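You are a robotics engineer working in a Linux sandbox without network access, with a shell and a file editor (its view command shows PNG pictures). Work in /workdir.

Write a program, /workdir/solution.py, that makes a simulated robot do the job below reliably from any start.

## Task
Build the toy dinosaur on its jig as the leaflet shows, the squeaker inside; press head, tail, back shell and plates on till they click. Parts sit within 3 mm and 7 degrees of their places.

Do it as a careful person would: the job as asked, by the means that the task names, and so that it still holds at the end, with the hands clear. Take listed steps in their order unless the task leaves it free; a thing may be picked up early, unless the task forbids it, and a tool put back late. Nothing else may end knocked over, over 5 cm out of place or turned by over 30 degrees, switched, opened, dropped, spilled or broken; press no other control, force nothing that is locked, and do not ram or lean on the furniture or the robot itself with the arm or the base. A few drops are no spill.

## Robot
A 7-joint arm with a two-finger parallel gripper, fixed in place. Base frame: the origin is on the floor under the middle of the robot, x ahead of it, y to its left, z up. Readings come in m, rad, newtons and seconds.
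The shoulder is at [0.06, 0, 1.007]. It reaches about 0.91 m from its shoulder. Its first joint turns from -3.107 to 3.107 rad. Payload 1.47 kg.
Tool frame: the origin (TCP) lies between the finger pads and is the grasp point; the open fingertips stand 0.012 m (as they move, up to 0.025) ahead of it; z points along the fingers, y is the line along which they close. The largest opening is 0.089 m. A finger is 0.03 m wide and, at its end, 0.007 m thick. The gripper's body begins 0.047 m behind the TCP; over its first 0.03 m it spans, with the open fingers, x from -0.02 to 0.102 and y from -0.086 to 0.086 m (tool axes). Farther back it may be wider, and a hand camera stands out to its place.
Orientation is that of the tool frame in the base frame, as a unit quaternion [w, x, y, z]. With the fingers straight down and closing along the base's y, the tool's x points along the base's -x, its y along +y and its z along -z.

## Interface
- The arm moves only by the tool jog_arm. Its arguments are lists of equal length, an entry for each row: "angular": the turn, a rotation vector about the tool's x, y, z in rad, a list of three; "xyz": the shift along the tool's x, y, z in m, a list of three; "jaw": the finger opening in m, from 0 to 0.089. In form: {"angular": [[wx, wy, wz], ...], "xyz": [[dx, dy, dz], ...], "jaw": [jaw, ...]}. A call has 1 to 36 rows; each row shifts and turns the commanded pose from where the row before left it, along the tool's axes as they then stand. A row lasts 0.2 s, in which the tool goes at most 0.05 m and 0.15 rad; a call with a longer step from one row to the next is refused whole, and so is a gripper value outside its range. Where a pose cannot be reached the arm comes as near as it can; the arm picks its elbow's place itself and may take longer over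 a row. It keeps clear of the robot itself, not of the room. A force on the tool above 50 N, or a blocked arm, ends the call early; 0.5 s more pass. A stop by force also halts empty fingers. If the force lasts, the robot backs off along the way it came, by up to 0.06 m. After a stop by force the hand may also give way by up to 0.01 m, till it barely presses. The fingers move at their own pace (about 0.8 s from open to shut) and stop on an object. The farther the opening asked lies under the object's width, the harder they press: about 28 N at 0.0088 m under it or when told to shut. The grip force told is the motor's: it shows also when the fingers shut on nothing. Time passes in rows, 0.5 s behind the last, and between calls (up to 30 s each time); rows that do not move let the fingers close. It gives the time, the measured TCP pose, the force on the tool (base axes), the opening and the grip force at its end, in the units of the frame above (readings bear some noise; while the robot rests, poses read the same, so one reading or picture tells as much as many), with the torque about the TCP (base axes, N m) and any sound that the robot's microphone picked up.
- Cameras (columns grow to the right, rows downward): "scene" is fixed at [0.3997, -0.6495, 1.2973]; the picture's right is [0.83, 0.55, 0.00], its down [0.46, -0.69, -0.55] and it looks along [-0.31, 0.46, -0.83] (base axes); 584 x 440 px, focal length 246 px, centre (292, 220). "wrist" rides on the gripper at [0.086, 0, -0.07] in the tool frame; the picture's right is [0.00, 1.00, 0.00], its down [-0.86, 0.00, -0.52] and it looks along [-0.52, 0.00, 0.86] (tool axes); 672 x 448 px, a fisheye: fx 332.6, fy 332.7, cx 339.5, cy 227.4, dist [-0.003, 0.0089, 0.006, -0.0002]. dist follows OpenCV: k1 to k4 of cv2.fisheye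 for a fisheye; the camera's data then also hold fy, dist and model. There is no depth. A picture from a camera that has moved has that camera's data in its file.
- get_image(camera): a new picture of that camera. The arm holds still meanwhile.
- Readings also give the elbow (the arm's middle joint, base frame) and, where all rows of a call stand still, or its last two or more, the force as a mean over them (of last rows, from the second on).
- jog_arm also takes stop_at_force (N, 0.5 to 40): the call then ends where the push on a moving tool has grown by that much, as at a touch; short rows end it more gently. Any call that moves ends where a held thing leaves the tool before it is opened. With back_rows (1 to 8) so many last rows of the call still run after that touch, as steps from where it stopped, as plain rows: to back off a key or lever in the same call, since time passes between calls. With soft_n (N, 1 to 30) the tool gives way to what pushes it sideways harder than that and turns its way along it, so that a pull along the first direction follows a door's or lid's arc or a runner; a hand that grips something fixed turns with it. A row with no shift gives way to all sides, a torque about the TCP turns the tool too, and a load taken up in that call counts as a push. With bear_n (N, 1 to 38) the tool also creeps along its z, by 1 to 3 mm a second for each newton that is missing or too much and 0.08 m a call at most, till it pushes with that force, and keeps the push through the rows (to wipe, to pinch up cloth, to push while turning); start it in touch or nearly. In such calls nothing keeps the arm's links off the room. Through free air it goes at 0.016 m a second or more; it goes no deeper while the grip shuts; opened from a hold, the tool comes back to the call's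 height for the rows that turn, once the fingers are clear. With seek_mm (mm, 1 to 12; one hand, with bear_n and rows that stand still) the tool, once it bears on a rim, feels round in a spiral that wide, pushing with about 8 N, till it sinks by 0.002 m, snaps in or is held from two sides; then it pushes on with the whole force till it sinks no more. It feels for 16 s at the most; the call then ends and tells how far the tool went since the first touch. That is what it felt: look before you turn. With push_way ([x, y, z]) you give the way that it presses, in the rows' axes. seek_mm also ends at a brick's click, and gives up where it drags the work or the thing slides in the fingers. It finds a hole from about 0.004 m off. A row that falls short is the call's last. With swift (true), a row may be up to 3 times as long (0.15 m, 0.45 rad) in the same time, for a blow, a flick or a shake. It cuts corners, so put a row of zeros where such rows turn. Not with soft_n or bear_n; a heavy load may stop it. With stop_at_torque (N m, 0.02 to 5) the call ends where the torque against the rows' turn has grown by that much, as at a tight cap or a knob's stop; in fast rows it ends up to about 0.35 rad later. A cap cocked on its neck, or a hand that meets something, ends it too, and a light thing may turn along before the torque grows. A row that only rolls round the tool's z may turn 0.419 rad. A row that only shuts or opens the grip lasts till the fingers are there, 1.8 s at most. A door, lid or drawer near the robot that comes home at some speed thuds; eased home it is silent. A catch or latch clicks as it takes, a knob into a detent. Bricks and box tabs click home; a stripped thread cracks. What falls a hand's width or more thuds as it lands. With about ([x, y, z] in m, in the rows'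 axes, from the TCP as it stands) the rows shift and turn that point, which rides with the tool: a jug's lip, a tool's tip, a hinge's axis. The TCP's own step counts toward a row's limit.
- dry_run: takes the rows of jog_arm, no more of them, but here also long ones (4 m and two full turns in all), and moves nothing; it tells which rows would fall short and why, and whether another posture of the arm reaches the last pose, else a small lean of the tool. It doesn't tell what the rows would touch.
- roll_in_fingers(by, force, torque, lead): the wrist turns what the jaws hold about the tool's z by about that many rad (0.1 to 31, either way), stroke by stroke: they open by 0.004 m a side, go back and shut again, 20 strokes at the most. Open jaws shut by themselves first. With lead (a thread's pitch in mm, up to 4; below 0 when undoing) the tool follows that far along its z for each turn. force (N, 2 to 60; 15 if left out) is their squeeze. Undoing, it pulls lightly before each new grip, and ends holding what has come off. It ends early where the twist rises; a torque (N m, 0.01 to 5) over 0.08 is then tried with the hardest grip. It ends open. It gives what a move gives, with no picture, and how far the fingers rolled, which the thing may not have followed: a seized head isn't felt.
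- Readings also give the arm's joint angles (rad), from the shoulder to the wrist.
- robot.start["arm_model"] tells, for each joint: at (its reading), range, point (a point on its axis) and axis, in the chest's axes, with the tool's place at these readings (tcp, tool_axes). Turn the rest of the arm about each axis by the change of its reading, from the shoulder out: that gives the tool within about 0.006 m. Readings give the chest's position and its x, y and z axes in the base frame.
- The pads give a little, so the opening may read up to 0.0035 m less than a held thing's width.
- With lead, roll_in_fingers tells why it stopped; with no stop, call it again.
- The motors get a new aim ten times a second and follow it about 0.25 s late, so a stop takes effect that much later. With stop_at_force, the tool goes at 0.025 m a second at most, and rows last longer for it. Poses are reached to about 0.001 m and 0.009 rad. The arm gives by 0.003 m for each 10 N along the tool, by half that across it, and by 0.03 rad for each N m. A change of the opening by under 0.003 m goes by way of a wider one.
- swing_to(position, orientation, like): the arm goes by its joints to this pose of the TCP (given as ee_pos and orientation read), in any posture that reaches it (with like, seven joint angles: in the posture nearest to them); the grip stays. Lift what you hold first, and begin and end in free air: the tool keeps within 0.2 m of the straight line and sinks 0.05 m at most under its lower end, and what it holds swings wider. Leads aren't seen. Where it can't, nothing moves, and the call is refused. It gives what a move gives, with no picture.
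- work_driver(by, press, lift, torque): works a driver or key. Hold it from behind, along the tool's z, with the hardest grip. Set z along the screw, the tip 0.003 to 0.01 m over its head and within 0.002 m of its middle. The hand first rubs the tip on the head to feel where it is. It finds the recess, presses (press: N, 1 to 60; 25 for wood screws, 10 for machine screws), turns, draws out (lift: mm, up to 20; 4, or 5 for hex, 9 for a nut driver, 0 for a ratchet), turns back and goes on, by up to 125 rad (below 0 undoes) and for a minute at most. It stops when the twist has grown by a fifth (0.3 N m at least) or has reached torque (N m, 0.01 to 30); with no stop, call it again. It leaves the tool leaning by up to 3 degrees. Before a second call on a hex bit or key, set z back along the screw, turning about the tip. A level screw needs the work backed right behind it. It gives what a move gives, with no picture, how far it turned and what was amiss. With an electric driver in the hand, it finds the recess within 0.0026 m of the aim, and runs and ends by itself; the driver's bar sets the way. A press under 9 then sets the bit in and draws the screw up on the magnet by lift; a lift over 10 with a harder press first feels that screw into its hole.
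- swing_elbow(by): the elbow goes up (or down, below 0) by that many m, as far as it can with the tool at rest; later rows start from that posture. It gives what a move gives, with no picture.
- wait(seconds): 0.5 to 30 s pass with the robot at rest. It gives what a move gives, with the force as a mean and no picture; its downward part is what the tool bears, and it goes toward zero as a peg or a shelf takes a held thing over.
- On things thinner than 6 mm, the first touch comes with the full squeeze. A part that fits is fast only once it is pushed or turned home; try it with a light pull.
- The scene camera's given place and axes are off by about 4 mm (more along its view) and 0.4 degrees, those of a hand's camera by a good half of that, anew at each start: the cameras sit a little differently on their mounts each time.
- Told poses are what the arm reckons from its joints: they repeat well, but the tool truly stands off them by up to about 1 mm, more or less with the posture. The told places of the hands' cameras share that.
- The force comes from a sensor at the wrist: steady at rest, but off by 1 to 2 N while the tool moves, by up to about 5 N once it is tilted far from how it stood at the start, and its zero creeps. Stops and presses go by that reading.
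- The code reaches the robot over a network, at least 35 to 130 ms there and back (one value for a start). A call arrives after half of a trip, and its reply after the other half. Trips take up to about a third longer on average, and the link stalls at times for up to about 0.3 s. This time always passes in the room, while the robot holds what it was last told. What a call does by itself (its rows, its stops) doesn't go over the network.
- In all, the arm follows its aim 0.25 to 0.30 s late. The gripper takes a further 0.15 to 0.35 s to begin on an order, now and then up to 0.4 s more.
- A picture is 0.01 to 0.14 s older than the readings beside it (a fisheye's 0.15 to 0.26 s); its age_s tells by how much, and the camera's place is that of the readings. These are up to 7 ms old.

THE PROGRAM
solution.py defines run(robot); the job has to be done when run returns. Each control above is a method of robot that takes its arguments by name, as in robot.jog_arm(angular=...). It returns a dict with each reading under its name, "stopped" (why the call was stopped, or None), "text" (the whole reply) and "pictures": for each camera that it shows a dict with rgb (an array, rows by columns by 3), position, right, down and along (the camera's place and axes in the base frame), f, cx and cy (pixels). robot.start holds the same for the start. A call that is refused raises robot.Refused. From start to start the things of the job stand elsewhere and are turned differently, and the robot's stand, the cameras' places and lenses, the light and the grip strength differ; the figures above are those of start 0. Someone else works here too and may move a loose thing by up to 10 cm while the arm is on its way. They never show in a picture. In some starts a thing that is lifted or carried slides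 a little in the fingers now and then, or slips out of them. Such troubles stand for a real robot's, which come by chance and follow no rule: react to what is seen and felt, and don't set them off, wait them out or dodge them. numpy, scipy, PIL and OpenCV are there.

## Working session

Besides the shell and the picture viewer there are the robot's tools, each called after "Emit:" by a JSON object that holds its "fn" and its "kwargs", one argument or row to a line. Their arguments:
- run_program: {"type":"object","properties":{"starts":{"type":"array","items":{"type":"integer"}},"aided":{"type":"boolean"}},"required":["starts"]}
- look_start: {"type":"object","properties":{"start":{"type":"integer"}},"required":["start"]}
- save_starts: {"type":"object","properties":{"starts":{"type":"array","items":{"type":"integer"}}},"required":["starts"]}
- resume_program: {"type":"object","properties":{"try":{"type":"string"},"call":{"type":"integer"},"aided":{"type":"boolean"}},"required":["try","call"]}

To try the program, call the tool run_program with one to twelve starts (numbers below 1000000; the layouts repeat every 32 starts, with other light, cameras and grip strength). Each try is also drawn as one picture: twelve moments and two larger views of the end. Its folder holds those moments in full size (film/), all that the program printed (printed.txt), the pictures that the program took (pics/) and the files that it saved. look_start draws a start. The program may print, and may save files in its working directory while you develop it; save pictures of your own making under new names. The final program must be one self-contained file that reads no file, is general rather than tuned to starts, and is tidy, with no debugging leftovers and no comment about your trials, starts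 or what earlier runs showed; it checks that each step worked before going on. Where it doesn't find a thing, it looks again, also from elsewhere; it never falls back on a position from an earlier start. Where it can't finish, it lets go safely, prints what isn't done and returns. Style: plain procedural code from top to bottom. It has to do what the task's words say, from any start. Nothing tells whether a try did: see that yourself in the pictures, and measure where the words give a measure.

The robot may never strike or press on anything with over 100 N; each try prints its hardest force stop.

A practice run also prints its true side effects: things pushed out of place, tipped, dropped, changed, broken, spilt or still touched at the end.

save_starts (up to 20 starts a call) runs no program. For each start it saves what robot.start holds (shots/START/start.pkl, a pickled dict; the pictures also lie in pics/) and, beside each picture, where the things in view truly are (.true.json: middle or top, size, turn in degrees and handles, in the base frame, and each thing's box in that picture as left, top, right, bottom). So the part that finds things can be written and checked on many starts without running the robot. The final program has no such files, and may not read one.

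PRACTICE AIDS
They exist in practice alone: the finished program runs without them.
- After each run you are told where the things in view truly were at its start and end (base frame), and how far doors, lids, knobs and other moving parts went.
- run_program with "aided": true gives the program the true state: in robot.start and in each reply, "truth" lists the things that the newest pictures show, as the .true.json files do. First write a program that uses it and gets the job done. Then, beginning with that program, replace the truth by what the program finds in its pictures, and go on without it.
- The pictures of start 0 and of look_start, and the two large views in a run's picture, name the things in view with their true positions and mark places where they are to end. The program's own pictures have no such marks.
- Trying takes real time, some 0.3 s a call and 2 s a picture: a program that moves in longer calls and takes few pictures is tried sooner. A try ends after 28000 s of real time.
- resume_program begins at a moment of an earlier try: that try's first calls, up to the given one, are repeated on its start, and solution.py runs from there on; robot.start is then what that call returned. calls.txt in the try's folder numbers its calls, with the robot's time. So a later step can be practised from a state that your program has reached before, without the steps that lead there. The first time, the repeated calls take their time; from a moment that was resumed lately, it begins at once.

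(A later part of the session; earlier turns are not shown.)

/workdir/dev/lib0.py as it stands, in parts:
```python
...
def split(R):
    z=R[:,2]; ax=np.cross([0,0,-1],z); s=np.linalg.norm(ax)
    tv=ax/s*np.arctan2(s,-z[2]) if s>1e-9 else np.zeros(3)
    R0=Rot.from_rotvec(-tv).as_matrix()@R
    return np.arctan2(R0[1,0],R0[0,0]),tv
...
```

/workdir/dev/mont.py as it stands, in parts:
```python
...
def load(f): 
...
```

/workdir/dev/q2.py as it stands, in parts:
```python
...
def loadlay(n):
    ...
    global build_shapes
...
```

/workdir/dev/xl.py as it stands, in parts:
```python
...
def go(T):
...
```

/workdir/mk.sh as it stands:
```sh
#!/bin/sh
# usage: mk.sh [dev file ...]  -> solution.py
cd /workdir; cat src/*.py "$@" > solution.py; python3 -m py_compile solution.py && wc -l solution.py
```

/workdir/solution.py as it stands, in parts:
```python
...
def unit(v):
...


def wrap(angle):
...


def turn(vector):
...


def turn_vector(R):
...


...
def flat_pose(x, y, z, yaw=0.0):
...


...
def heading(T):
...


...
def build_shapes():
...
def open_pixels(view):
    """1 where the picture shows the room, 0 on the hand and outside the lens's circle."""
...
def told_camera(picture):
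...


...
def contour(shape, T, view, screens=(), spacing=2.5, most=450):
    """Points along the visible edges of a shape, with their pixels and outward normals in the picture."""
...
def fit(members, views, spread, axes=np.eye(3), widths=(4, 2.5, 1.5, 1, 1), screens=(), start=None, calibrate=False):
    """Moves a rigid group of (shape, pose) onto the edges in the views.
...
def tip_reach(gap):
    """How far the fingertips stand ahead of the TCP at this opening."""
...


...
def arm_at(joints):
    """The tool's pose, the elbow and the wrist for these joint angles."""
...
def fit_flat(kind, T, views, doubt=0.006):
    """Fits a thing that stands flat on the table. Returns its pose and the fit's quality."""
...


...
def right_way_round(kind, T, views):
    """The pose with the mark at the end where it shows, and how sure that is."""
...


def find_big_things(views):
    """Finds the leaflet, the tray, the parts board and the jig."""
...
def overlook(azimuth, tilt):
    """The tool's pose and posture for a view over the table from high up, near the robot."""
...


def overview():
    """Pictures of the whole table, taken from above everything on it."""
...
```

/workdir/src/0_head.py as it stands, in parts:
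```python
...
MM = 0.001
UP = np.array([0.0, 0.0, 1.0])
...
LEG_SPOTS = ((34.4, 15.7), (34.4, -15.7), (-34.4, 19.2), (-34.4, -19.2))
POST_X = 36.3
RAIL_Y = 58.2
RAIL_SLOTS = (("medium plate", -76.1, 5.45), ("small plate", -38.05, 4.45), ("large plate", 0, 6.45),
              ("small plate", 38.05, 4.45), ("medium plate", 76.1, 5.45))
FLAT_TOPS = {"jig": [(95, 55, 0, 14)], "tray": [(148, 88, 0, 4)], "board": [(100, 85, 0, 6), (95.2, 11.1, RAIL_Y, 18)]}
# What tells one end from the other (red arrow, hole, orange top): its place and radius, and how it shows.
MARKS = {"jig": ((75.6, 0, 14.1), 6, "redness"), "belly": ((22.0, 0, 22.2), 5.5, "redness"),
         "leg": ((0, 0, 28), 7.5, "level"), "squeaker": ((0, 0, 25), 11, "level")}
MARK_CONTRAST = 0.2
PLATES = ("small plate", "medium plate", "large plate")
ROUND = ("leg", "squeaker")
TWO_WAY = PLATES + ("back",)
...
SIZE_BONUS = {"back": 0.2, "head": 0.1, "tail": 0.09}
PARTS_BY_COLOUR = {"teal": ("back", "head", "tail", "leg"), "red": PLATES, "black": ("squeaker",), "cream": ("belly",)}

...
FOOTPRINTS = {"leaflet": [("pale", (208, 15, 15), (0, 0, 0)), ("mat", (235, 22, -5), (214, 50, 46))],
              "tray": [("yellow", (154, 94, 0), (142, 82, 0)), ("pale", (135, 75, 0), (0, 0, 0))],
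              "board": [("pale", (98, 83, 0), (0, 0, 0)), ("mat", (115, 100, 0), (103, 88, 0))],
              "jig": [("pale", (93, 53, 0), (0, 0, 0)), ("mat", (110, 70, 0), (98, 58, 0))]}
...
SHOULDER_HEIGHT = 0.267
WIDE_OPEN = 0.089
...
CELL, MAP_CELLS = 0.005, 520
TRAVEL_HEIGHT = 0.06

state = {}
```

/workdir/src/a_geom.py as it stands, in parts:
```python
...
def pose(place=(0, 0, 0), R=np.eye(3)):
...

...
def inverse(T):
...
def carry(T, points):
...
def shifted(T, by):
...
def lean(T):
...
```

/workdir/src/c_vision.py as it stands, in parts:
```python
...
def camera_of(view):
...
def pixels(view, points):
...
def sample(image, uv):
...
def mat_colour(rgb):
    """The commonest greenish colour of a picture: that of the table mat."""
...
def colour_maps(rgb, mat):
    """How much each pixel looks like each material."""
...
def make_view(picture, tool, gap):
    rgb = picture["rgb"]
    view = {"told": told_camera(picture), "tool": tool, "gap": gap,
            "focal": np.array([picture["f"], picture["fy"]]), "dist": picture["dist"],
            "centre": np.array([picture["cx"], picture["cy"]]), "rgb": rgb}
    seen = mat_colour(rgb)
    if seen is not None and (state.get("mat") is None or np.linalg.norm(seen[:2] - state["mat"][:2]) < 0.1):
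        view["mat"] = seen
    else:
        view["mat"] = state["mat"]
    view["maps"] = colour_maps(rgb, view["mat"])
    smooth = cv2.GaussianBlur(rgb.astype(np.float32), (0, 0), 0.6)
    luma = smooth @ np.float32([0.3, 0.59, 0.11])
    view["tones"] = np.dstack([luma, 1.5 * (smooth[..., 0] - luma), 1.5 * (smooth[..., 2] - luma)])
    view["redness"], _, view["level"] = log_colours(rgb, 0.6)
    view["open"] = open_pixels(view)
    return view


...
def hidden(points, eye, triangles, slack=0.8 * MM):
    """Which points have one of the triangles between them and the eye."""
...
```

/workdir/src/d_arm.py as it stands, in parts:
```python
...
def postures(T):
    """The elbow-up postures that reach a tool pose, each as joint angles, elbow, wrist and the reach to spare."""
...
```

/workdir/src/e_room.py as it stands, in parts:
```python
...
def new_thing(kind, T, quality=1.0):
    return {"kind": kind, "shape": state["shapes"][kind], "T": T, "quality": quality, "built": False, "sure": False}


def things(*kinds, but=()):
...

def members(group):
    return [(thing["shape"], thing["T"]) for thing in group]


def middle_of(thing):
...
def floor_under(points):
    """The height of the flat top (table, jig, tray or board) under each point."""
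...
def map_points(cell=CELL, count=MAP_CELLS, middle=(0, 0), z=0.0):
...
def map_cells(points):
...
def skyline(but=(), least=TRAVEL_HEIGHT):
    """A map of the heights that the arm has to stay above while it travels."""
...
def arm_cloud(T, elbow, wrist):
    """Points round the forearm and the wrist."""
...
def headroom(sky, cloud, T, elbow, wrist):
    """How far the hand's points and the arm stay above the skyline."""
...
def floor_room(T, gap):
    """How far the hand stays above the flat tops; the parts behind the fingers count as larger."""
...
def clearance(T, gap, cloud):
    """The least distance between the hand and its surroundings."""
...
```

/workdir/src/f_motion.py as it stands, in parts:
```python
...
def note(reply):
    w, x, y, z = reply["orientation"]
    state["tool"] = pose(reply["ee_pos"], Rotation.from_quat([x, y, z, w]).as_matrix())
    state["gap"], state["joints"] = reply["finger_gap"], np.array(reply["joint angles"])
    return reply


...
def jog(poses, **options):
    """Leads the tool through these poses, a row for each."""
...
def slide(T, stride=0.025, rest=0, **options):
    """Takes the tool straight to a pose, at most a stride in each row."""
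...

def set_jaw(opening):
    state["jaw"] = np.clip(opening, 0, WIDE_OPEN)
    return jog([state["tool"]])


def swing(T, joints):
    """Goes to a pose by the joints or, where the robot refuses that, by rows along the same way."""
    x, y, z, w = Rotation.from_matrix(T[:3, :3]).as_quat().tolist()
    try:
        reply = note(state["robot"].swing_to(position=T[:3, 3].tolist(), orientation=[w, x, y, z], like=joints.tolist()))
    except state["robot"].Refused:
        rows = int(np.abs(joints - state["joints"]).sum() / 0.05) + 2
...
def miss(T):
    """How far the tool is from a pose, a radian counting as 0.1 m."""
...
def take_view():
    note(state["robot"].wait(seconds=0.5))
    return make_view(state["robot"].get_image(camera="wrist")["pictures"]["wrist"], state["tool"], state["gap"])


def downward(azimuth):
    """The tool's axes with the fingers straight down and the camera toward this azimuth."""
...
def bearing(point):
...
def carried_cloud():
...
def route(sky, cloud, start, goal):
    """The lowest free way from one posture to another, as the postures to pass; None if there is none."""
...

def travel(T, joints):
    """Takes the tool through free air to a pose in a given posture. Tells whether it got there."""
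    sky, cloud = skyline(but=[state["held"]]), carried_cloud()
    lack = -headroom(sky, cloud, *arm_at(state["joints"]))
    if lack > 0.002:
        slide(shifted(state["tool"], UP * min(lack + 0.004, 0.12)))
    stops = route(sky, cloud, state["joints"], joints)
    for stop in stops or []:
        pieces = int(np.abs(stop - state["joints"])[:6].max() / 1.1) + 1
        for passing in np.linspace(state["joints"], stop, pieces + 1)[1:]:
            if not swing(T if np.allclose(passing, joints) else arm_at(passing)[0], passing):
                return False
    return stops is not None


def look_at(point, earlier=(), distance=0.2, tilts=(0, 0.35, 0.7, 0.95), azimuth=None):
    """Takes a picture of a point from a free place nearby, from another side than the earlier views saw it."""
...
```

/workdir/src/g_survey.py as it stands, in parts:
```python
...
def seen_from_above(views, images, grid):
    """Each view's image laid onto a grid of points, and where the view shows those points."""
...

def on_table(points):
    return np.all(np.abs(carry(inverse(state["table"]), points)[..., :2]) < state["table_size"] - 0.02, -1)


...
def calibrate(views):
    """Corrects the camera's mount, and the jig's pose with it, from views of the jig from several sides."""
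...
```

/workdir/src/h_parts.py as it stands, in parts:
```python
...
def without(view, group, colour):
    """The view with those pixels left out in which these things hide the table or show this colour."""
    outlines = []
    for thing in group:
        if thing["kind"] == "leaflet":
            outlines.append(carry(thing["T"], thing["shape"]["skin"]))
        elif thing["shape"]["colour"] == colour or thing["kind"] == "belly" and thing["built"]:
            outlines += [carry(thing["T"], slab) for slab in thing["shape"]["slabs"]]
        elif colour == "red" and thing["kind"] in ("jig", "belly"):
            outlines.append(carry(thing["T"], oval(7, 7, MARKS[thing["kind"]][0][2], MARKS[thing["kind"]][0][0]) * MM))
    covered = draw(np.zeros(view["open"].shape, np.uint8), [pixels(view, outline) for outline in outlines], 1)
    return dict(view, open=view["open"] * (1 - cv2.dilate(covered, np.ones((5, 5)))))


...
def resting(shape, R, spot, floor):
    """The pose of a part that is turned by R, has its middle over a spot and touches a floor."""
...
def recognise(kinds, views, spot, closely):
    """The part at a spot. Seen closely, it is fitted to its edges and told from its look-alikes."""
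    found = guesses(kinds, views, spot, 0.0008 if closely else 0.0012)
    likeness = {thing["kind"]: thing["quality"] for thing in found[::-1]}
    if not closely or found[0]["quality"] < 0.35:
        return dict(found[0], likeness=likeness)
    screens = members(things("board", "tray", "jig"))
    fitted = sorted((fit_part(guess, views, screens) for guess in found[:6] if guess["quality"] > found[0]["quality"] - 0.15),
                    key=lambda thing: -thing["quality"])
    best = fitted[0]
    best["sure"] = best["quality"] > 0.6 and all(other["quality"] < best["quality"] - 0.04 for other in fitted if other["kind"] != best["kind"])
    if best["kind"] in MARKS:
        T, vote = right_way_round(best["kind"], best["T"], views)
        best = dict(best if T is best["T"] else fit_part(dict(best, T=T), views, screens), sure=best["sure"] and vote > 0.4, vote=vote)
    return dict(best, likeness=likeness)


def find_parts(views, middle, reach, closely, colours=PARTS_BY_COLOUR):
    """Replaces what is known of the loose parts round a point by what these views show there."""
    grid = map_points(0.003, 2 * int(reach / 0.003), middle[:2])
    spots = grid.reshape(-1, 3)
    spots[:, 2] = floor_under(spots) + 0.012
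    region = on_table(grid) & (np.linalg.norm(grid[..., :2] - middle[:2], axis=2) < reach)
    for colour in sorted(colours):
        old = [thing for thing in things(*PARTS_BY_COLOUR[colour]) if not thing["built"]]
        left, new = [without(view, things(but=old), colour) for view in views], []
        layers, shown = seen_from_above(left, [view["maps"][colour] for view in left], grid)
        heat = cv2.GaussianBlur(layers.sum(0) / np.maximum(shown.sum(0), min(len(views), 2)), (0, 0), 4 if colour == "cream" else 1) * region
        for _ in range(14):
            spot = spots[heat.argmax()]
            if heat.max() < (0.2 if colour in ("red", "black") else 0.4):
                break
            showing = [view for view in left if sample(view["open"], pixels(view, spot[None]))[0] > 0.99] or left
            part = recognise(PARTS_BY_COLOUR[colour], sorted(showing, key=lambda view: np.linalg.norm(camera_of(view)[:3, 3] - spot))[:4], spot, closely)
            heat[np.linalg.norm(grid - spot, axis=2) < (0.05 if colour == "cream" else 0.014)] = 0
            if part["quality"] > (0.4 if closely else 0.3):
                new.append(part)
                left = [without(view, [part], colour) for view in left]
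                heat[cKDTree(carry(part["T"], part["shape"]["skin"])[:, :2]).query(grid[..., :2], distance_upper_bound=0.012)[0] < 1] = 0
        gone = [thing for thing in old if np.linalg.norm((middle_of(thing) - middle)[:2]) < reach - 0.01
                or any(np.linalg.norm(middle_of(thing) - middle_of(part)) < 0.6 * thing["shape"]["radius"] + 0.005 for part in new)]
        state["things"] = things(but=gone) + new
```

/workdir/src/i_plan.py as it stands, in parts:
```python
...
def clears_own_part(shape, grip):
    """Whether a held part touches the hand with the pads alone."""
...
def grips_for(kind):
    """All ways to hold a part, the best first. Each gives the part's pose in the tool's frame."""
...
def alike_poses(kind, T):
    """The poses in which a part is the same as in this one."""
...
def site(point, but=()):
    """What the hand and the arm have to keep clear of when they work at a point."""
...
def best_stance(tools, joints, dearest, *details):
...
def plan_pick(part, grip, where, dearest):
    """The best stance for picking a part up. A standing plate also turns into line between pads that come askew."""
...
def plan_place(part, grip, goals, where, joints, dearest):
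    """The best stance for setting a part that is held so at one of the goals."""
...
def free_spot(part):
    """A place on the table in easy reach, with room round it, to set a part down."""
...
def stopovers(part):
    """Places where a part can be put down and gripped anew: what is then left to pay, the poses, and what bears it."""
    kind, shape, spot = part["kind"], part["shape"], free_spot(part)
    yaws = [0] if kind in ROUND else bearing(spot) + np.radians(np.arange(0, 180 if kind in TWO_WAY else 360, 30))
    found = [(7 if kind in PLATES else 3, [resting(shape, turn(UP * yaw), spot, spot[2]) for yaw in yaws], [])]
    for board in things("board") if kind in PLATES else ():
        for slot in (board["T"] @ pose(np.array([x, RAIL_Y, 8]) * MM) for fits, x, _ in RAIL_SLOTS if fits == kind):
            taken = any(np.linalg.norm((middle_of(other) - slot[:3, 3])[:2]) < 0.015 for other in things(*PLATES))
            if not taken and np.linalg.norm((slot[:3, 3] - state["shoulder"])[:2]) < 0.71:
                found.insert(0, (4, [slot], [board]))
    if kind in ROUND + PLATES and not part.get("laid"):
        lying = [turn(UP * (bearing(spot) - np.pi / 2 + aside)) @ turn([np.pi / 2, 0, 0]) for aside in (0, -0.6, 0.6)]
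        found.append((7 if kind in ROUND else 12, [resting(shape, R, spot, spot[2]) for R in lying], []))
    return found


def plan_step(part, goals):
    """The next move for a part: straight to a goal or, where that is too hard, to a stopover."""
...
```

```bash
cd /workdir && cat > /tmp/d.py <<'E'
exec(open('/workdir/dev/q2.py').read().split("if __name__")[0])
loadlay(5); J=things('jig')[0]['T']; B=J@pose((0,0,.0329)); K=B@pose((0,0,.031)); things('back')[0]['T']=K
part=things('small plate')[0]; G=K@pose((-.0443,0,.0275)); w=site(G[:3,3],[part]); src=site(middle_of(part),[part])
print(middle_of(part))
for g in grips_for('small plate')[:5]:
    pk=plan_pick(part,g,src,12); pl=plan_place(part,g,[G],w,state['joints'],12)
    print(clears_own_part(part['shape'],g),pk and pk['cost'],pl and pl['cost'])
    for T in alike_poses('small plate',G):
        tool=T@inverse(g['in_hand'])
        for p in postures(tool):
            arm=arm_cloud(tool,p['elbow'],p['wrist']); print('  ',(arm[:,2]-w['low_sky'][map_cells(arm)]).min(), p['joints'].round(2), [clearance(shifted(tool,UP*l),.018,w['cloud']).round(4) for l in (0,.012,.035)])
E
python3 /tmp/d.py
```

```text
[0.524 0.213 0.755]
True 2.583065582238812 1.5160446795096199
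   0.19119168849133206 [ 0.57  0.16  0.    2.14  0.    0.84 -1.78] [np.float64(0.0007), np.float64(0.0117), np.float64(0.1249)]
   0.19119168849133206 [ 0.57  0.16  0.    2.14 -0.    0.84  1.36] [np.float64(0.0007), np.float64(0.0117), np.float64(0.1249)]
True 0.7491388232341274 0.4477718500678872
   0.2122742798774655 [ 0.47  0.22  0.    2.06  0.3   0.97 -2.08] [np.float64(0.0031), np.float64(0.0145), np.float64(0.1211)]
   0.21239796604403494 [ 0.42  0.74  0.    1.32 -2.88 -1.19  1.1 ] [np.float64(0.0031), np.float64(0.0145), np.float64(0.1211)]
   0.18092640632443935 [ 0.74  0.62  0.    1.49  2.84 -1.04 -1.46] [np.float64(-0.0016), np.float64(0.0085), np.float64(0.1211)]
   0.18092640632443935 [ 0.68  0.15  0.    2.18 -0.36  0.82  1.71] [np.float64(-0.0016), np.float64(0.0085), np.float64(0.1211)]
True 0.6825162985726869 0.33062395258403576
   0.18092640632443935 [ 0.68  0.15  0.    2.18 -0.36  0.82 -1.43] [np.float64(-0.0016), np.float64(0.0085), np.float64(0.1211)]
   0.18092640632443935 [ 0.74  0.62  0.    1.49  2.84 -1.04  1.69] [np.float64(-0.0016), np.float64(0.0085), np.float64(0.1211)]
   0.21239796604403494 [ 0.42  0.74  0.    1.32 -2.88 -1.19 -2.04] [np.float64(0.0031), np.float64(0.0145), np.float64(0.1211)]
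   0.21227402505098159 [0.47 0.22 0.   2.06 0.3  0.97 1.06] [np.float64(0.0031), np.float64(0.0145), np.float64(0.1211)]
True 2.3763116462630345 1.1552106826907773
   0.19272928569032421 [ 0.57  0.16  0.    2.14  0.    0.84 -1.79] [np.float64(0.0008), np.float64(0.0122), np.float64(0.1249)]
   0.19119171231361043 [ 0.58  0.16  0.    2.15 -0.    0.84  1.37] [np.float64(0.0001), np.float64(0.0115), np.float64(0.1249)]
True 2.343498154350283 1.0567807913054872
   0.19119171231361043 [ 0.58  0.16  0.    2.15  0.    0.84 -1.78] [np.float64(0.0001), np.float64(0.0115), np.float64(0.1249)]
   0.19272928569032421 [0.57 0.16 0.   2.14 0.   0.84 1.35] [np.float64(0.0008), np.float64(0.0122), np.float64(0.1249)]
```

```bash
cd /workdir
python3 - <<'E'
p='src/0_head.py'; s=open(p).read()
s=s.replace('''POST_X = 36.3
''','''POST_X = 36.3
# The places in the leaflet's order: the step, the part, what bears it, and its x, y, z and turn (degrees) on that.
PLACES = ([(0, "leg", "jig", x, y, 14, 0) for x, y in LEG_SPOTS]
          + [(1, "belly", "jig", 0, 0, 32.9, 0), (2, "squeaker", "belly", 0, 0, 22, 0), (3, "head", "belly", POST_X, 0, 22, 0),
             (3, "tail", "belly", -POST_X, 0, 22, 180), (4, "back", "belly", 0, 0, 31, 0)]
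          + [(5, size + " plate", "back", x, 0, z, 0) for size, x, z in (
              ("small", -44.3, 27.5), ("medium", -23.1, 31.5), ("large", 0, 32.2), ("medium", 23.1, 31.5), ("small", 44.3, 27.5))])
''')
s=s.replace('''PARTS_BY_COLOUR = {''','''CLICKING = PLATES + ("head", "tail", "back")
# For each part: how far above its seat it meets the socket, how near to its seat it is surely in, and the height on
# its axis at which fingertips press on it (mm).
SOCKETS = {"leg": (6, 3.2, 28), "belly": (10, 4.5, 27), "squeaker": (5, 2.5, 25), "head": (14, 9, 15), "tail": (14, 9, 15),
           "back": (8, 3.8, 42.3), "small plate": (11, 6.5, 29), "medium plate": (11, 6.5, 36), "large plate": (11, 6.5, 43)}
# Where a part meets a rim, it is tried this far aside (mm, along and across the camera's line).
FEELERS = ((0, 0), (1.3, 0), (-1.3, 0), (0, 1.3), (0, -1.3), (2.5, 0), (-2.5, 0), (1.5, 2), (-1.5, 2), (-1.5, -2), (1.5, -2))
PARTS_BY_COLOUR = {''')
open(p,'w').write(s)

p='src/f_motion.py'; s=open(p).read()
s=s.replace('''np.array(reply["joint angles"])
    return reply''','''np.array(reply["joint angles"])
    state["sounds"] = state.get("sounds", "") + str(reply.get("heard") or "")
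    return reply''')
s=s.replace('''    return make_view(state["robot"].get_image(camera="wrist")["pictures"]["wrist"], state["tool"], state["gap"])''',
'''    picture = note(state["robot"].get_image(camera="wrist"))["pictures"]["wrist"]
    return make_view(picture, state["tool"], state["gap"])''')
s=s.replace('''def set_jaw(opening):
    state["jaw"] = np.clip(opening, 0, WIDE_OPEN)
    return jog([state["tool"]])
''','''def set_jaw(opening):
    opening = np.clip(opening, 0, WIDE_OPEN)
    if opening != state["jaw"]:
        state["jaw"] = opening
        jog([state["tool"]])


def push_down(depth, force):
    """Lowers the tool slowly. Tells whether it met that much force on the way."""
    return bool(slide(shifted(state["tool"], -UP * depth), stride=0.003, stop_at_force=force)["stopped"])
''')
open(p,'w').write(s)

p='src/c_vision.py'; s=open(p).read()
s=s.replace('''    if seen is not None and (state.get("mat") is None or np.linalg.norm(seen[:2] - state["mat"][:2]) < 0.1):
        view["mat"] = seen
    else:
        view["mat"] = state["mat"]
    view["maps"] = colour_maps(rgb, view["mat"])
''','''    if state["mat"] is None:
        state["mat"] = seen
    usual = USUAL_MAT if state["mat"] is None else state["mat"]
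    view["maps"] = colour_maps(rgb, seen if seen is not None and np.linalg.norm(seen[:2] - usual[:2]) < 0.1 else usual)
''')
open(p,'w').write(s)

p='src/e_room.py'; s=open(p).read()
s=s.replace('''"built": False, "sure": False}''','''"built": False, "sure": False,
            "looks": 0, "likeness": {kind: quality}}''')
s=s.replace('''def members(group):''','''def loose(*kinds):
    return [thing for thing in things(*kinds) if not thing["built"] and thing["kind"] not in FOOTPRINTS]


def toy():
    """The jig and all that is built on it."""
    return [thing for thing in things() if thing["built"] or thing["kind"] == "jig"]


def members(group):''')
open(p,'w').write(s)

p='src/h_parts.py'; s=open(p).read()
s=s.replace('''elif thing["shape"]["colour"] == colour or thing["kind"] == "belly" and thing["built"]:''','''elif thing["shape"]["colour"] == colour:''')
s=s.replace('''    screens = members(things("board", "tray", "jig"))
''','''    screens = members(things("board", "tray") + toy())
''')
s=s.replace('''sure=best["sure"] and vote > 0.4, vote=vote)''','''sure=best["sure"] and vote > 0.4)''')
a=s.index("def find_parts(")
s=s[:a]+'''def in_sight(point, view):
    """Whether a view shows a point, with neither the hand, the leaflet nor the toy in the way."""
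    eye = camera_of(view)[:3, 3]
    return (sample(view["open"], pixels(view, point[None]))[0] > 0.99
            and not any(hidden(point[None], eye, carry(thing["T"], thing["shape"]["triangles"]))[0] for thing in things("leaflet") + toy()))


def find_parts(views, middle, reach, closely):
    """Brings what is known of the loose parts round a point up to date with these views. Returns the parts seen."""
    grid = map_points(0.003, 2 * int(reach / 0.003), middle[:2])
    spots, seen = grid.reshape(-1, 3), []
    spots[:, 2] = floor_under(spots) + 0.012
    region = on_table(grid, 0.01) & (np.linalg.norm(grid[..., :2] - middle[:2], axis=2) < reach)
    for colour, kinds in sorted(PARTS_BY_COLOUR.items()):
        old = loose(*kinds)
        left, new = [without(view, things(but=old), colour) for view in views], []
        layers, shown = seen_from_above(left, [view["maps"][colour] for view in left], grid)
        heat = cv2.GaussianBlur(layers.sum(0) / np.maximum(shown.sum(0), min(len(views), 2)), (0, 0), 4 if colour == "cream" else 1) * region
        for _ in range(16 if any(place["part"] is None and place["kind"] in kinds for place in state["places"]) else 0):
            spot = spots[heat.argmax()]
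            if heat.max() < (0.2 if colour in ("red", "black") else 0.3):
                break
            showing = [view for view in left if sample(view["open"], pixels(view, spot[None]))[0] > 0.99] or left
            part = recognise(kinds, sorted(showing, key=lambda view: np.linalg.norm(camera_of(view)[:3, 3] - spot))[:4], spot, closely)
            heat[np.linalg.norm(grid - spot, axis=2) < (0.05 if colour == "cream" else 0.014)] = 0
            if part["quality"] > (0.45 if closely else 0.3):
                new.append(part)
                left = [without(view, [part], colour) for view in left]
                heat[cKDTree(carry(part["T"], part["shape"]["skin"])[:, :2]).query(grid[..., :2], distance_upper_bound=0.012)[0] < 1] = 0
        for thing in old:
            place = middle_of(thing)
            same = [part for part in new if np.linalg.norm(place - middle_of(part)) < 0.5 * thing["shape"]["radius"] + 0.005]
            if same or np.linalg.norm((place - middle)[:2]) < reach - 0.01 and sum(in_sight(place, view) for view in views) > 1:
                state["things"] = things(but=[thing])
            for part in same:
                part.update(looks=thing["looks"], laid=thing.get("laid"))
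        state["things"] += new
        seen += new
    return seen


def inspect(point, colour, reach=0.07):
    """Looks at a place from close by, from more sides while the part of this colour that is nearest to it is in doubt."""
    set_jaw(WIDE_OPEN)
    views, part = [], None
    for count in range(4):
        ends = None if part is None or part["kind"] not in ROUND or lean(part["T"]) < 1 else np.arctan2(*part["T"][1::-1, 2]) + np.pi * count
        view = look_at(point, views if ends is None else (), distance=0.13 + reach, azimuth=ends)
        views += [view] if view else []
        if count and views:
            seen = [thing for thing in find_parts(views, point, reach, True) if thing["shape"]["colour"] == colour]
            part = min(seen, key=lambda thing: np.linalg.norm(middle_of(thing) - point), default=None)
            if part is None and count > 1 or part and part["sure"] and len(views) > 1:
                break
            point = point if part is None else middle_of(part)
    if part:
        part.update(views=views, looks=part["looks"] + 1)
    return part
'''
open(p,'w').write(s)
p='src/g_survey.py'; s=open(p).read()
s=s.replace('''def on_table(points):
    return np.all(np.abs(carry(inverse(state["table"]), points)[..., :2]) < state["table_size"] - 0.02, -1)''','''def on_table(points, border=0.02):
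    return np.all(np.abs(carry(inverse(state["table"]), points)[..., :2]) < state["table_size"] - border, -1)''')
open(p,'w').write(s)
E
python3 - <<'E'
import pickle,glob,numpy as np
exec(open('/workdir/dev/vt.py').read())
M=[mat_colour(pickle.load(open(f,'rb'))['start']['pictures']['wrist']['rgb']) for f in glob.glob('/workdir/runs/01[6789]*/log.pkl')]
print(sum(m is None for m in M)); M=np.array([m for m in M if m is not None]); print(np.median(M,0),M.min(0),M.max(0))
E
```

```text
0
[-0.2295 -0.1266  4.858 ] [-0.3017 -0.1861  4.4646] [-0.1364 -0.0532  5.5109]
```

```bash
cd /workdir && python3 - <<'E'
p='src/0_head.py'; s=open(p).read()
s=s.replace('''MARK_CONTRAST = 0.2
''','''MARK_CONTRAST = 0.2
USUAL_MAT = np.array([-0.23, -0.13, 4.86])
''')
open(p,'w').write(s)
p='src/h_parts.py'; s=open(p).read()
s=s.replace('''    return dict(best, likeness=likeness)''','''    return dict(best, likeness=likeness, views=views)''')
s=s.replace('''    if part:
        part.update(views=views, looks=part["looks"] + 1)
    return part''','''    if part:
        part["looks"] += 1
    state["last_seen"] = part
    return part''')
s=s.replace('''                part.update(looks=thing["looks"], laid=thing.get("laid"))''','''                part.update({key: thing[key] for key in ("looks", "laid", "failures")})''')
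open(p,'w').write(s)
p='src/e_room.py'; s=open(p).read()
s=s.replace('''"looks": 0, "likeness": {kind: quality}}''','''"likeness": {kind: quality}, "views": [], "looks": 0, "failures": 0, "laid": False}''')
open(p,'w').write(s)
p='src/i_plan.py'; s=open(p).read()
s=s.replace('not part.get("laid")','not part["laid"]')
s+='''

def plan_press(part):
    """A stance for pressing on a part's top with the shut fingertips."""
    top, where = part["T"] @ pose(UP * SOCKETS[part["kind"]][2] * MM), site(middle_of(part), [part])
    for tilt in (0, 0.3):
        for side in (0, 5, -5, 9, -9):
            tip = np.array([side * MM, 3 * MM * (part["kind"] in PLATES), tip_reach(0) - abs(tilt) * (15 - side) * MM])
            turns = [turn(UP * (heading(top) + yaw)) @ turn([0, -tilt, 0]) @ downward(0) for yaw in np.radians(np.arange(0, 360, 30))]
            found = best_stance([pose(top[:3, 3] - R @ tip, R) for R in turns], state["joints"], 2.5, 0, ((0, 0),), 0, where, np.zeros((0, 3)))
            if found:
                return found
    return None
'''
open(p,'w').write(s)
E
cat > src/j_handle.py <<'E'


# ---------------------------------------------------------------- handling a part

def holding():
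    return state["gap"] > 3 * MM


def clicked():
    return "snap" in state["sounds"].rpartition("pop")[2]


def has_stayed(part):
    """Whether a last picture from above still shows the part where it was seen; its pose is refined by that."""
    view, screens, doubt = take_view(), members(things("board", "tray") + toy()), [0.001] * 3 + [0.02] * 3
    shown = contour(part["shape"], part["T"], view, screens)["length"] > 40
    if shown and part["failures"] < 2 and fit(members([part]), [view], doubt, screens=screens)[1] < 0.4:
        return False
    part["T"] = fit(members([part]), part["views"] + [view], doubt, widths=(2, 1.5, 1, 1), screens=screens)[0] @ part["T"]
    return True


def come_down(tool, opening):
    """Lowers the open fingers round a part; for a grip near the floor they feel for that. Returns the pose reached."""
    slide(shifted(tool, UP * (state["tool"][2, 3] - tool[2, 3])))
    room = floor_room(tool, opening)
    if slide(shifted(tool, UP * 4 * MM), stride=0.005, stop_at_force=5)["stopped"]:
        return None
    if room < 2.5 * MM and push_down(6 * MM + room, 3):
        error = floor_room(state["tool"], opening)
        if error > 3 * MM:
            return None
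        tool = shifted(tool, UP * error)
        slide(tool, rest=1)
    elif slide(tool, stride=0.002, rest=1, stop_at_force=4)["stopped"] and state["tool"][2, 3] > tool[2, 3] + 2.5 * MM:
        return None
    return tool


def pick_up(part, grip, pick):
    """Grips a part and lifts it. Tells whether the hand holds it."""
    set_jaw(pick["opening"])
    before = middle_of(part)
    if not travel(pick["above"], pick["joints"]) or not has_stayed(part):
        return False
    tool = come_down(shifted(pick["tool"], middle_of(part) - before), pick["opening"])
    if tool is not None:
        set_jaw(0)
        if abs(state["gap"] - grip["width"]) < 2.5 * MM:
            aside = (carry(inverse(state["tool"]) @ tool, grip["pinch"]) - grip["pinch"]) * [1, 0, 1]
            state["held"], part["in_hand"], part["pinch"] = part, shifted(grip["in_hand"], aside), grip["pinch"]
        else:
            set_jaw(max(pick["opening"], state["gap"] + 6 * MM))
    slide(shifted(state["tool"], UP * 0.02), stride=0.008)
    slide(shifted(state["tool"], UP * (pick["above"][2, 3] - state["tool"][2, 3])))
    return state["held"] is not None and holding()


def measure_in_hand(part, view, screens):
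    """Finds the held part between the fingers, also where it has slid or swung."""
    T, across, pinch = state["tool"] @ part["in_hand"], state["tool"][:3, 1], carry(state["tool"], part["pinch"])
    level = unit(np.cross(UP, across))
    axes = np.column_stack([level, across, np.cross(level, across)])
    down, best = axes[:, 2] * -np.sign(axes[2, 2]), (0.35, T)
    rounds = ([(0, slid, 0) for slid in (0, 3, 6, 9, 12)],
              [(aside, slid, 0) for aside in (-8, -4, 4, 8) for slid in (0, 4, 8)],
              [(0, slid, swung) for slid in (0, 5, 10) for swung in (-0.45, -0.3, -0.15, 0.15, 0.3, 0.45)])
    for guessed in rounds:
        for aside, slid, swung in guessed:
            start = pose(pinch + (aside * level + slid * down) * MM, turn(swung * across)) @ pose(-pinch) @ T
            moved = bool(aside or slid or swung)
            doubt = [0.0008 + 0.001 * bool(aside or swung), 0.0004, 0.001 + 0.001 * moved, 0.008, 0.015 + 0.04 * moved, 0.015]
            motion, quality = fit([(part["shape"], start)], [view], doubt, axes, (5, 3, 2, 1.5, 1, 1), screens)
            best = max(best, (quality - 0.05 * moved - 0.03 * bool(aside or swung), motion @ start), key=lambda found: found[0])
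        if best[0] > 0.55:
            break
    part["in_hand"] = inverse(state["tool"]) @ best[1]
    return best[0]


def move_with(group, motion):
    for thing in group:
        thing["T"] = motion @ thing["T"]


def refit(bearers, views, screens):
    """Fits what a part is to be set on, and carries the correction over to all that is joined to it."""
    group = bearers if bearers[0]["kind"] == "board" else toy()
    others = members(thing for thing in group if not any(thing is bearer for bearer in bearers))
    for widths, doubt in (((5, 3, 2, 1.5, 1, 1), 0.002), ((16, 11, 7, 5, 3, 2, 1.5, 1, 1), 0.008)):
        motion, quality = fit(members(bearers), views, [doubt, doubt, 0.0006, 0.001, 0.001, 8 * doubt], widths=widths, screens=others + screens)
        if quality > 0.5:
            move_with(group, motion)
            return motion
    return None


def aim(part, goal, bearers):
    """Measures the held part and its goal in one picture. Returns the goal; None if it isn't there."""
    view = take_view()
    if not holding():
        return None
    measure_in_hand(part, view, members(bearers))
    motion = refit(bearers, [view], [(part["shape"], state["tool"] @ part["in_hand"])]) if bearers else np.eye(4)
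    return None if motion is None else motion @ goal


def short_of(part, goal):
    """How far the held part is above its goal."""
    return (state["tool"] @ part["in_hand"])[2, 3] - goal[2, 3]


def hover(part, goal, height, aside=(0, 0)):
    """Holds the part over its goal, or a little aside: along and across the camera's line (mm)."""
    across = unit(state["tool"][:3, 1] * [1, 1, 0])
    slide(shifted(goal, UP * height + (aside[0] * np.cross(across, UP) + aside[1] * across) * MM) @ inverse(part["in_hand"]), stride=0.008, rest=1)


def set_in(part, goal, bearers):
    """Lowers the held part into its socket, feeling round where it meets the rim. Returns its pose there, or None."""
    entry, inside = np.array(SOCKETS[part["kind"]][:2]) * MM
    clicks = part["kind"] in CLICKING and bearers[0]["kind"] != "board"
    slide(shifted(state["tool"], -UP * (short_of(part, goal) - entry - 6 * MM)), stride=0.005, stop_at_force=4)
    for number, aside in enumerate(FEELERS):
        if number in (0, 1, 5):
            hover(part, goal, entry + 6 * MM)
            goal = aim(part, goal, bearers)
            if goal is None:
                return None
        hover(part, goal, entry + 4 * MM, aside)
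        state["sounds"] = ""
        for force in (3, 5, 8):
            touched = push_down(short_of(part, goal) + 5 * MM, force)
            short = short_of(part, goal)
            if not touched or not holding():
                return None
            if clicked() or short < 1.2 * MM and not clicks or force > 3 and (short > inside or part["kind"] in ("head", "tail")):
                break
        if clicked() or short < inside:
            return goal
        slide(shifted(state["tool"], UP * (entry + 4 * MM - short)), stride=0.004)
    return None


def let_go(part, T, opening):
    """Opens the fingers and draws the hand up, out of reach of the part."""
    set_jaw(max(opening, state["gap"] + 4.5 * MM))
    state["held"], part["T"], part["sure"], part["views"] = None, T, False, []
    slide(shifted(state["tool"], UP * 0.02), stride=0.008)
    rise()


def deliver(part, place, bearers):
    """Carries the held part to where it goes, sets it there and lets go. Tells whether all that went well."""
    if not travel(place["above"], place["joints"]):
        return False
    goal = aim(part, place["goal"], bearers)
    if goal is None:
        return False
    hover(part, goal, short_of(part, goal))
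    if bearers:
        goal = set_in(part, goal, bearers)
    else:
        slide(shifted(state["tool"], -UP * (short_of(part, goal) - 12 * MM)), stride=0.005, stop_at_force=4)
        push_down(short_of(part, goal) + 10 * MM, 2.5)
    if goal is None or not holding():
        return False
    let_go(part, goal, place["opening"])
    return True


def give_up(part):
    """Frees the hand after a move that went wrong: it sets the part down, or notes where the part fell."""
    rise()
    if holding():
        measure_in_hand(part, take_view(), [])
        spot, R = free_spot(part), (state["tool"] @ part["in_hand"])[:3, :3]
        goals = [resting(part["shape"], turn(UP * yaw) @ R, spot, spot[2]) for yaw in np.radians(np.arange(0, 360, 30))]
        grip = {"in_hand": part["in_hand"], "width": state["gap"]}
        for high in (0, 0.01, 0.03):
            place = holding() and plan_place(part, grip, [shifted(goal, UP * high) for goal in goals], site(spot, [part]), state["joints"], 20)
            if place and deliver(part, place, []):
                return
    if state["held"] is not None:
        part["T"] = state["tool"] @ part["in_hand"]
        state.update(held=None, things=things(but=[part]), lost_at=np.append(middle_of(part)[:2], state["table_height"] + 0.015))
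        note(state["robot"].wait(seconds=2))


def press(part, clicks):
    """Presses a part home with the shut fingertips, harder each time, till it clicks."""
    stance = plan_press(part)
    set_jaw(0)
    if stance and travel(stance["above"], stance["joints"]):
        state["sounds"] = ""
        slide(shifted(stance["tool"], UP * 12 * MM), stride=0.005, stop_at_force=4)
        for force in (3, 6, 9, 12, 16)[:2 if not clicks else 3 if part["kind"] in PLATES else 5]:
            if not push_down(state["tool"][2, 3] - stance["tool"][2, 3] + 9 * MM, force) or clicked():
                break
        rise()
E
cat > src/z_run.py <<'E'


# ---------------------------------------------------------------- the job

def set_up(robot):
    note(robot.start)
    picture = robot.start["pictures"]["wrist"]
    state.update(robot=robot, jaw=WIDE_OPEN, mount_fix=np.eye(4), mat=mat_colour(picture["rgb"]), calibrated=False,
                 shapes=build_shapes(), things=[], held=None, last_seen=None, lost_at=None,
                 arm={name: np.array(value) for name, value in robot.start["arm_model"].items()},
                 chest=np.array(robot.start["chest position"]), mount=inverse(state["tool"]) @ told_camera(picture))
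    state["shoulder"] = state["chest"] + state["arm"]["point"][0]
    state["table_height"] = state["shoulder"][2] - SHOULDER_HEIGHT
    state["places"] = [{"step": step, "kind": kind, "on": bearer, "offset": flat_pose(x * MM, y * MM, z * MM, np.radians(yaw)),
                        "part": None, "clicked": False, "failures": 0} for step, kind, bearer, x, y, z, yaw in PLACES]


def survey():
    """Finds the table, what stands on it and which way the jig points, and corrects the camera on the jig."""
    for _ in range(3):
        views = overview()
        find_big_things(views)
        near = []
        for tilts in ((0,), (0,), (0,), (0.6, -0.4, 0.35)) if things("jig") else ():
            near += filter(None, [look_at(things("jig")[0]["T"][:3, 3], near, 0.22, tilts)])
        if len(near) > 1 and calibrate(near):
            for view in views + near:
                view["open"] = open_pixels(view)
            jig = things("jig")[0]
            jig["T"] = right_way_round("jig", jig["T"], near)[0]
            for thing in things("tray", "board", "leaflet"):
                thing["T"] = fit_flat(thing["kind"], thing["T"], views)[0]
            find_parts(views, state["table"][:3, 3], 0.72, False)
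            return True
        state["mount_fix"] = np.eye(4)
    return False


def searches(colour):
    """Ever wider ways to look for a part that isn't where it was; each turn of the loop does one."""
    if state["lost_at"] is not None:
        point, state["lost_at"] = state["lost_at"], None
        yield inspect(point, colour, 0.16)
    set_jaw(WIDE_OPEN)
    yield find_parts(overview(), state["table"][:3, 3], 0.72, False)
    depth, width = state["table_size"] - 0.13
    for x in np.linspace(-depth, depth, 3):
        for y in np.linspace(-width, width, 5):
            yield inspect(carry(state["table"], [x, y, 0.015]), colour, 0.17)


def find(kind):
    """A loose part of this kind, just seen from close by; None if there is none to be found."""
    colour = state["shapes"][kind]["colour"]
    wider = searches(colour)
    for _ in range(60):
        likely = [thing for thing in loose(*PARTS_BY_COLOUR[colour])
                  if thing["kind"] == kind and (thing["views"] or thing["looks"] < 6) or not thing["sure"] and thing["looks"] == 0]
        if not likely:
            if next(wider, False) is False:
                break
            continue
        part = max(likely, key=lambda thing: thing["likeness"].get(kind, 0) + 0.3 * (thing["kind"] == kind) + 0.2 * thing["sure"]
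                   - 0.25 * thing["failures"] + 0.1 * (thing is state["last_seen"]))
        if part is state["last_seen"] and part["kind"] == kind:
            return part
        point, known = middle_of(part), part["quality"] > 0.55
        part["views"] = []
        seen = inspect(point, colour)
        if seen is None or np.linalg.norm(middle_of(seen) - point) > 0.03:
            part["looks"] += 3
            state["lost_at"] = point if known else state["lost_at"]
    return None


def bearers_of(place):
    """What a place is on, with the parts already built beside it."""
    beside = [other["part"] for other in state["places"] if other["on"] == place["on"] and other["part"] and other is not place]
    return [thing for thing in toy() if thing["kind"] == place["on"]] + beside


def goal_of(place):
    return bearers_of(place)[0]["T"] @ place["offset"]


def views_of(point):
    set_jaw(WIDE_OPEN)
    views = []
    for _ in range(2):
        views += filter(None, [look_at(point, views, 0.18)])
    return views


def sits(place, views):
    """How a part sits: "home", "near" its place, or "away"."""
    part, goal = place["part"], goal_of(place)
    screens, swing, found = members(thing for thing in toy() if thing is not part), 0.002 / part["shape"]["radius"], []
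    for high in (0, 3, 7):
        start = shifted(goal, UP * high * MM)
        motion, quality = fit([(part["shape"], start)], views, [0.002] * 3 + [swing] * 3, widths=(5, 3, 2, 1.5, 1, 1), screens=screens)
        found.append((quality - 0.005 * high, motion @ start))
    quality, T = max(found, key=lambda match: match[0])
    off = np.linalg.norm(carry(T, part["shape"]["middle"]) - carry(goal, part["shape"]["middle"]))
    askew = lean(inverse(goal) @ T) if part["kind"] in ROUND else np.linalg.norm(turn_vector(inverse(goal) @ T))
    if quality < 0.45 or off > 9 * MM or askew > 0.35:
        return "away"
    part["T"] = flat_pose(*T[:3, 3], heading(T))
    return "home" if off < 2.3 * MM and askew < 0.09 else "near"


def check(place):
    """Looks at a part in its place and presses it where it isn't home. One that is elsewhere counts as loose again."""
    part = place["part"]
    for presses in range(3):
        views = views_of(middle_of(part))
        refit(bearers_of(place), views, members([part]))
        verdict = sits(place, views)
        if verdict == "home" or verdict == "away" and presses:
            break
        if verdict == "near" and presses < 2:
            press(part, part["kind"] in CLICKING)
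            place["clicked"] = clicked()
    if verdict != "home":
        place.update(part=None, clicked=False, failures=place["failures"] + 1)
        part.update(built=False, looks=0)
        state["lost_at"] = middle_of(part)


def fill(places):
    """Makes one move toward filling one of these places, which all take the same kind of part."""
    part = find(places[0]["kind"])
    plan = part and plan_step(part, [goal_of(place) for place in places])
    state["last_seen"] = None
    if not plan:
        places[0]["failures"] += 1 if part else MOST_FAILURES
        if part:
            part["failures"] += 1
        return
    place = min(places, key=lambda place: np.linalg.norm(goal_of(place)[:3, 3] - plan["place"]["goal"][:3, 3]))
    if not (pick_up(part, plan["grip"], plan["pick"]) and deliver(part, plan["place"], plan.get("bearers", bearers_of(place)))):
        place["failures"] += 1
        part["failures"] += 1
        if state["held"]:
            give_up(part)
    elif "bearers" in plan:
        place["failures"] += 0.5
        part.update(laid=lean(part["T"]) > 1, failures=-1, looks=0)
    else:
        place["part"], part["built"] = part, True
        if part["kind"] in CLICKING and not clicked():
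            press(part, True)
        place["clicked"] = clicked()
        check(place)


def review(places):
    """Looks once more at the parts of a step, since setting one may have disturbed another."""
    views = views_of(np.mean([middle_of(place["part"]) for place in places], 0))
    refit(bearers_of(places[0])[:1], views, [])
    for place in places:
        if sits(place, views) != "home":
            check(place)


def build(places):
    """Fills the places of one step. Tells whether all of them are filled."""
    for _ in range(3):
        while empty := [place for place in places if place["part"] is None and place["failures"] < MOST_FAILURES]:
            fill([place for place in empty if place is empty[0] or place["kind"] == "leg"])
        if any(place["part"] is None for place in places):
            return False
        if len(places) > 1:
            review(places)
        if all(place["part"] for place in places):
            return True
    return False


def run(robot):
    set_up(robot)
    if not survey():
        print("Not done: the jig was not found.")
        return
    for step in range(PLACES[-1][0] + 1):
        if not build([place for place in state["places"] if place["step"] == step]):
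            break
    set_jaw(WIDE_OPEN)
    travel(*overlook(bearing(state["tool"][:3, 3]), 0.5))
    missing = [place["kind"] for place in state["places"] if place["part"] is None]
    silent = [place["kind"] for place in state["places"] if place["part"] and place["kind"] in CLICKING and not place["clicked"]]
    if missing:
        print("Not done, not in place:", ", ".join(missing))
    if silent:
        print("In place, but no click was heard:", ", ".join(silent))
    if not missing and not silent:
        print("The dinosaur is built.")
E
python3 - <<'E'
p='/workdir/src/f_motion.py'; s=open(p).read()
s=s.replace('''def travel(T, joints):
    """Takes the tool through free air to a pose in a given posture. Tells whether it got there."""
    sky, cloud = skyline(but=[state["held"]]), carried_cloud()
    lack = -headroom(sky, cloud, *arm_at(state["joints"]))
    if lack > 0.002:
        slide(shifted(state["tool"], UP * min(lack + 0.004, 0.12)))
    stops = route(sky, cloud, state["joints"], joints)
''','''def rise():
    """Takes the hand straight up into free air."""
    lack = -headroom(skyline(but=[state["held"]]), carried_cloud(), *arm_at(state["joints"]))
    if lack > 0.002:
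        slide(shifted(state["tool"], UP * min(lack + 0.004, 0.15)))


def travel(T, joints):
    """Takes the tool through free air to a pose in a given posture. Tells whether it got there."""
    rise()
    stops = route(skyline(but=[state["held"]]), carried_cloud(), state["joints"], joints)
''')
open(p,'w').write(s)
p='/workdir/src/0_head.py'; s=open(p).read()
s=s.replace("TRAVEL_HEIGHT = 0.06\n","TRAVEL_HEIGHT = 0.06\n\nMOST_FAILURES = 8\n")
open(p,'w').write(s)
E
cat > dev/trace.py <<'E'


# dev tracing
import pickle, time
np.set_printoptions(precision=1,suppress=True,linewidth=220)
KIND={'figure jig':'jig','cream belly shell':'belly','dinosaur leg':'leg','black squeaker':'squeaker','dinosaur head':'head','dinosaur tail':'tail','teal back shell':'back','small red back plate':'small plate','medium red back plate':'medium plate','large red back plate':'large plate','white parts board':'board','tray of dinosaur shells':'tray','dinosaur leaflet':'leaflet'}
LOG={'views':[],'n':0,'t':0,'calls':0}; TF=open('trace.txt','w')
def say(*a): print(f"{LOG['t']:.0f}s c{LOG['calls']} v{len(LOG['views'])}",*a,file=TF,flush=True)
def brief(t): return None if not t else f"{t['kind']} {middle_of(t)*1000} q{t['quality']:.2f} L{np.degrees(lean(t['T'])):.0f} h{np.degrees(heading(t['T'])):.0f}{'' if t['sure'] else ' UNSURE'}"
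def slim(): return [{k:v for k,v in t.items() if k not in('shape','views')} for t in state['things']]
def wrapf(name,after=None,before=None):
    f=globals()[name]
    def g(*a,**k):
        pre=before(*a,**k) if before else None
        r=f(*a,**k)
        if after:
            m=after(r,pre,*a,**k)
            if m is not None: say(name,m)
        return r
    globals()[name]=g
def _n(r,pre,reply):
    LOG['t']=reply['time_s']; LOG['calls']+=1; LOG['last']=reply
    if reply.get('heard'): say('HEARD',reply['heard'])
    if reply.get('stopped') and 'changed by as much' not in reply['stopped']: say('STOPPED',reply['stopped'][:150])
wrapf('note',_n)
def _v(r,pre,picture,tool,gap):
    r['n']=len(LOG['views'])
    LOG['views'].append({'picture':dict(picture,rgb=cv2.imencode('.png',picture['rgb'])[1]),'tool':tool,'gap':gap,'joints':state['joints'],'things':slim(),'mount_fix':state['mount_fix'],'truth':LOG['last'].get('truth')})
wrapf('make_view',_v)
def tdiff(t):
    tr=[x for x in (LOG['last'].get('truth') or []) if t and np.linalg.norm(middle_of(t)-x['centre'])<0.02 and KIND[x['name']] not in FOOTPRINTS]
    x=min(tr,key=lambda x:np.linalg.norm(middle_of(t)-x['centre']),default=None)
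    return '' if x is None else f" truth {KIND[x['name']] if KIND[x['name']]!=t['kind'] else ''}{(middle_of(t)-x['centre'])*1000} L{x['tilt']}"
wrapf('calibrate',lambda r,p,v:f"{r} {brief(things('jig')[0])} mount {state['mount_fix'][:3,3]*1000}")
wrapf('inspect',lambda r,p,point,colour,reach=0.07:f"{colour} {point*1000} r{reach} -> {brief(r)} views {len(r['views']) if r else ''}{tdiff(r)}")
def desc(p):
    if not p: return 'NONE'
    g=p['grip']; tl=lambda T:np.degrees(np.arccos(-T[2,2].clip(-1,1)))
    return f"{'' if 'bearers' not in p else 'RAIL ' if p['bearers'] else 'STAGE%.0f '%np.degrees(lean(p['place']['goal']))}c{p['cost']:.1f}(p{p['pick']['cost']:.1f} q{p['place']['cost']:.1f}) y{g['style']} s{g['pinch'][0]*1000:.0f} d{(tip_reach(g['width'])-g['pinch'][2])*1000:.0f} t{tl(p['pick']['tool']):.0f}/{tl(p['place']['tool']):.0f} m{(p['pick']['opening']-g['width'])*500:.0f}"
wrapf('plan_step',lambda r,p,part,goals:part['kind']+' '+desc(r))
wrapf('travel',lambda r,p,T,j:None if r else f"FAILED miss {miss(T)*1000:.1f} goal {T[:3,3]*1000} j {j} at {state['joints']}")
wrapf('look_at',lambda r,p,point,*a,**k:None if r else f"NO VIEW {point*1000}")
wrapf('has_stayed',lambda r,p,part:None if r and np.linalg.norm(middle_of(part)-p)<0.001 else f"{r} {(middle_of(part)-p)*1000}",lambda part:middle_of(part))
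wrapf('come_down',lambda r,p,tool,o:'FAILED at %.1f'%((state['tool'][2,3]-tool[2,3])*1000) if r is None else None if r is tool and miss(tool)<0.001 else f"floor {(r[2,3]-tool[2,3])*1000:.1f} miss {(state['tool'][:3,3]-r[:3,3])*1000}")
wrapf('pick_up',lambda r,p,part,g,pick:f"{r} gap {state['gap']*1000:.1f}/{g['width']*1000:.1f}")
def _m(r,pre,part,view,s):
    d=part['in_hand']@inverse(pre); m=carry(pre,part['shape']['middle'])
    LOG['m']=f"hand q{r:.2f} {(carry(d,m)-m)*1000} {np.degrees(turn_vector(d))}"
    T=state['tool']@part['in_hand']; LOG['m']+=tdiff(dict(part,T=T))
wrapf('measure_in_hand',_m,lambda part,v,s:part['in_hand'])
wrapf('aim',lambda r,p,part,goal,b:f"{LOG.get('m')} goal {None if r is None else (r[:3,3]-goal[:3,3])*1000}")
def _p(r,pre,d,f):
    h=state['held']; LOG['push']=LOG.get('push','')+f" {f}N:{(pre-state['tool'][2,3])*1000:.1f}{'' if r else '!'}"
wrapf('push_down',_p,lambda d,f:state['tool'][2,3])
def _s(r,pre,part,goal,b): return f"{'FAILED' if r is None else 'ok'} short {short_of(part,goal if r is None else r)*1000:.1f} F{LOG['last']['force']}{LOG.pop('push','')}"
wrapf('set_in',_s,lambda *a:LOG.pop('push',''))
wrapf('deliver',lambda r,p,*a:None if r else f"FAILED gap {state['gap']*1000:.1f}")
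wrapf('give_up',lambda r,p,*a:f"lost_at {state['lost_at']}")
wrapf('press',lambda r,p,part,c:f"{part['kind']} {clicked()}{LOG.pop('push','')}",lambda *a:LOG.pop('push',''))
wrapf('sits',lambda r,p,place,v:f"{place['kind']} {r} {(inverse(goal_of(place))@place['part']['T'])[:3,3]*1000} {np.degrees(wrap(heading(place['part']['T'])-heading(goal_of(place)))) if place['kind'] not in ROUND else 0:.1f}")
wrapf('refit',lambda r,p,b,v,s:'FAILED '+b[0]['kind'] if r is None else None)
wrapf('overview',lambda r,p:'')
_run=run
def run(robot):
    LOG['start']={k:v for k,v in robot.start.items()}
    try: _run(robot)
    finally:
        say('END cpu',time.process_time(),[(p['kind'],p['failures']) for p in state['places'] if p['failures']])
        LOG.update(table={k:state.get(k) for k in('table','table_size','walls')}); LOG.pop('last'); pickle.dump(LOG,open('log.pkl','wb'))
E
./mk.sh dev/trace.py; python3 -m pyflakes solution.py 2>/dev/null | head
```

```text
1940 solution.py
```

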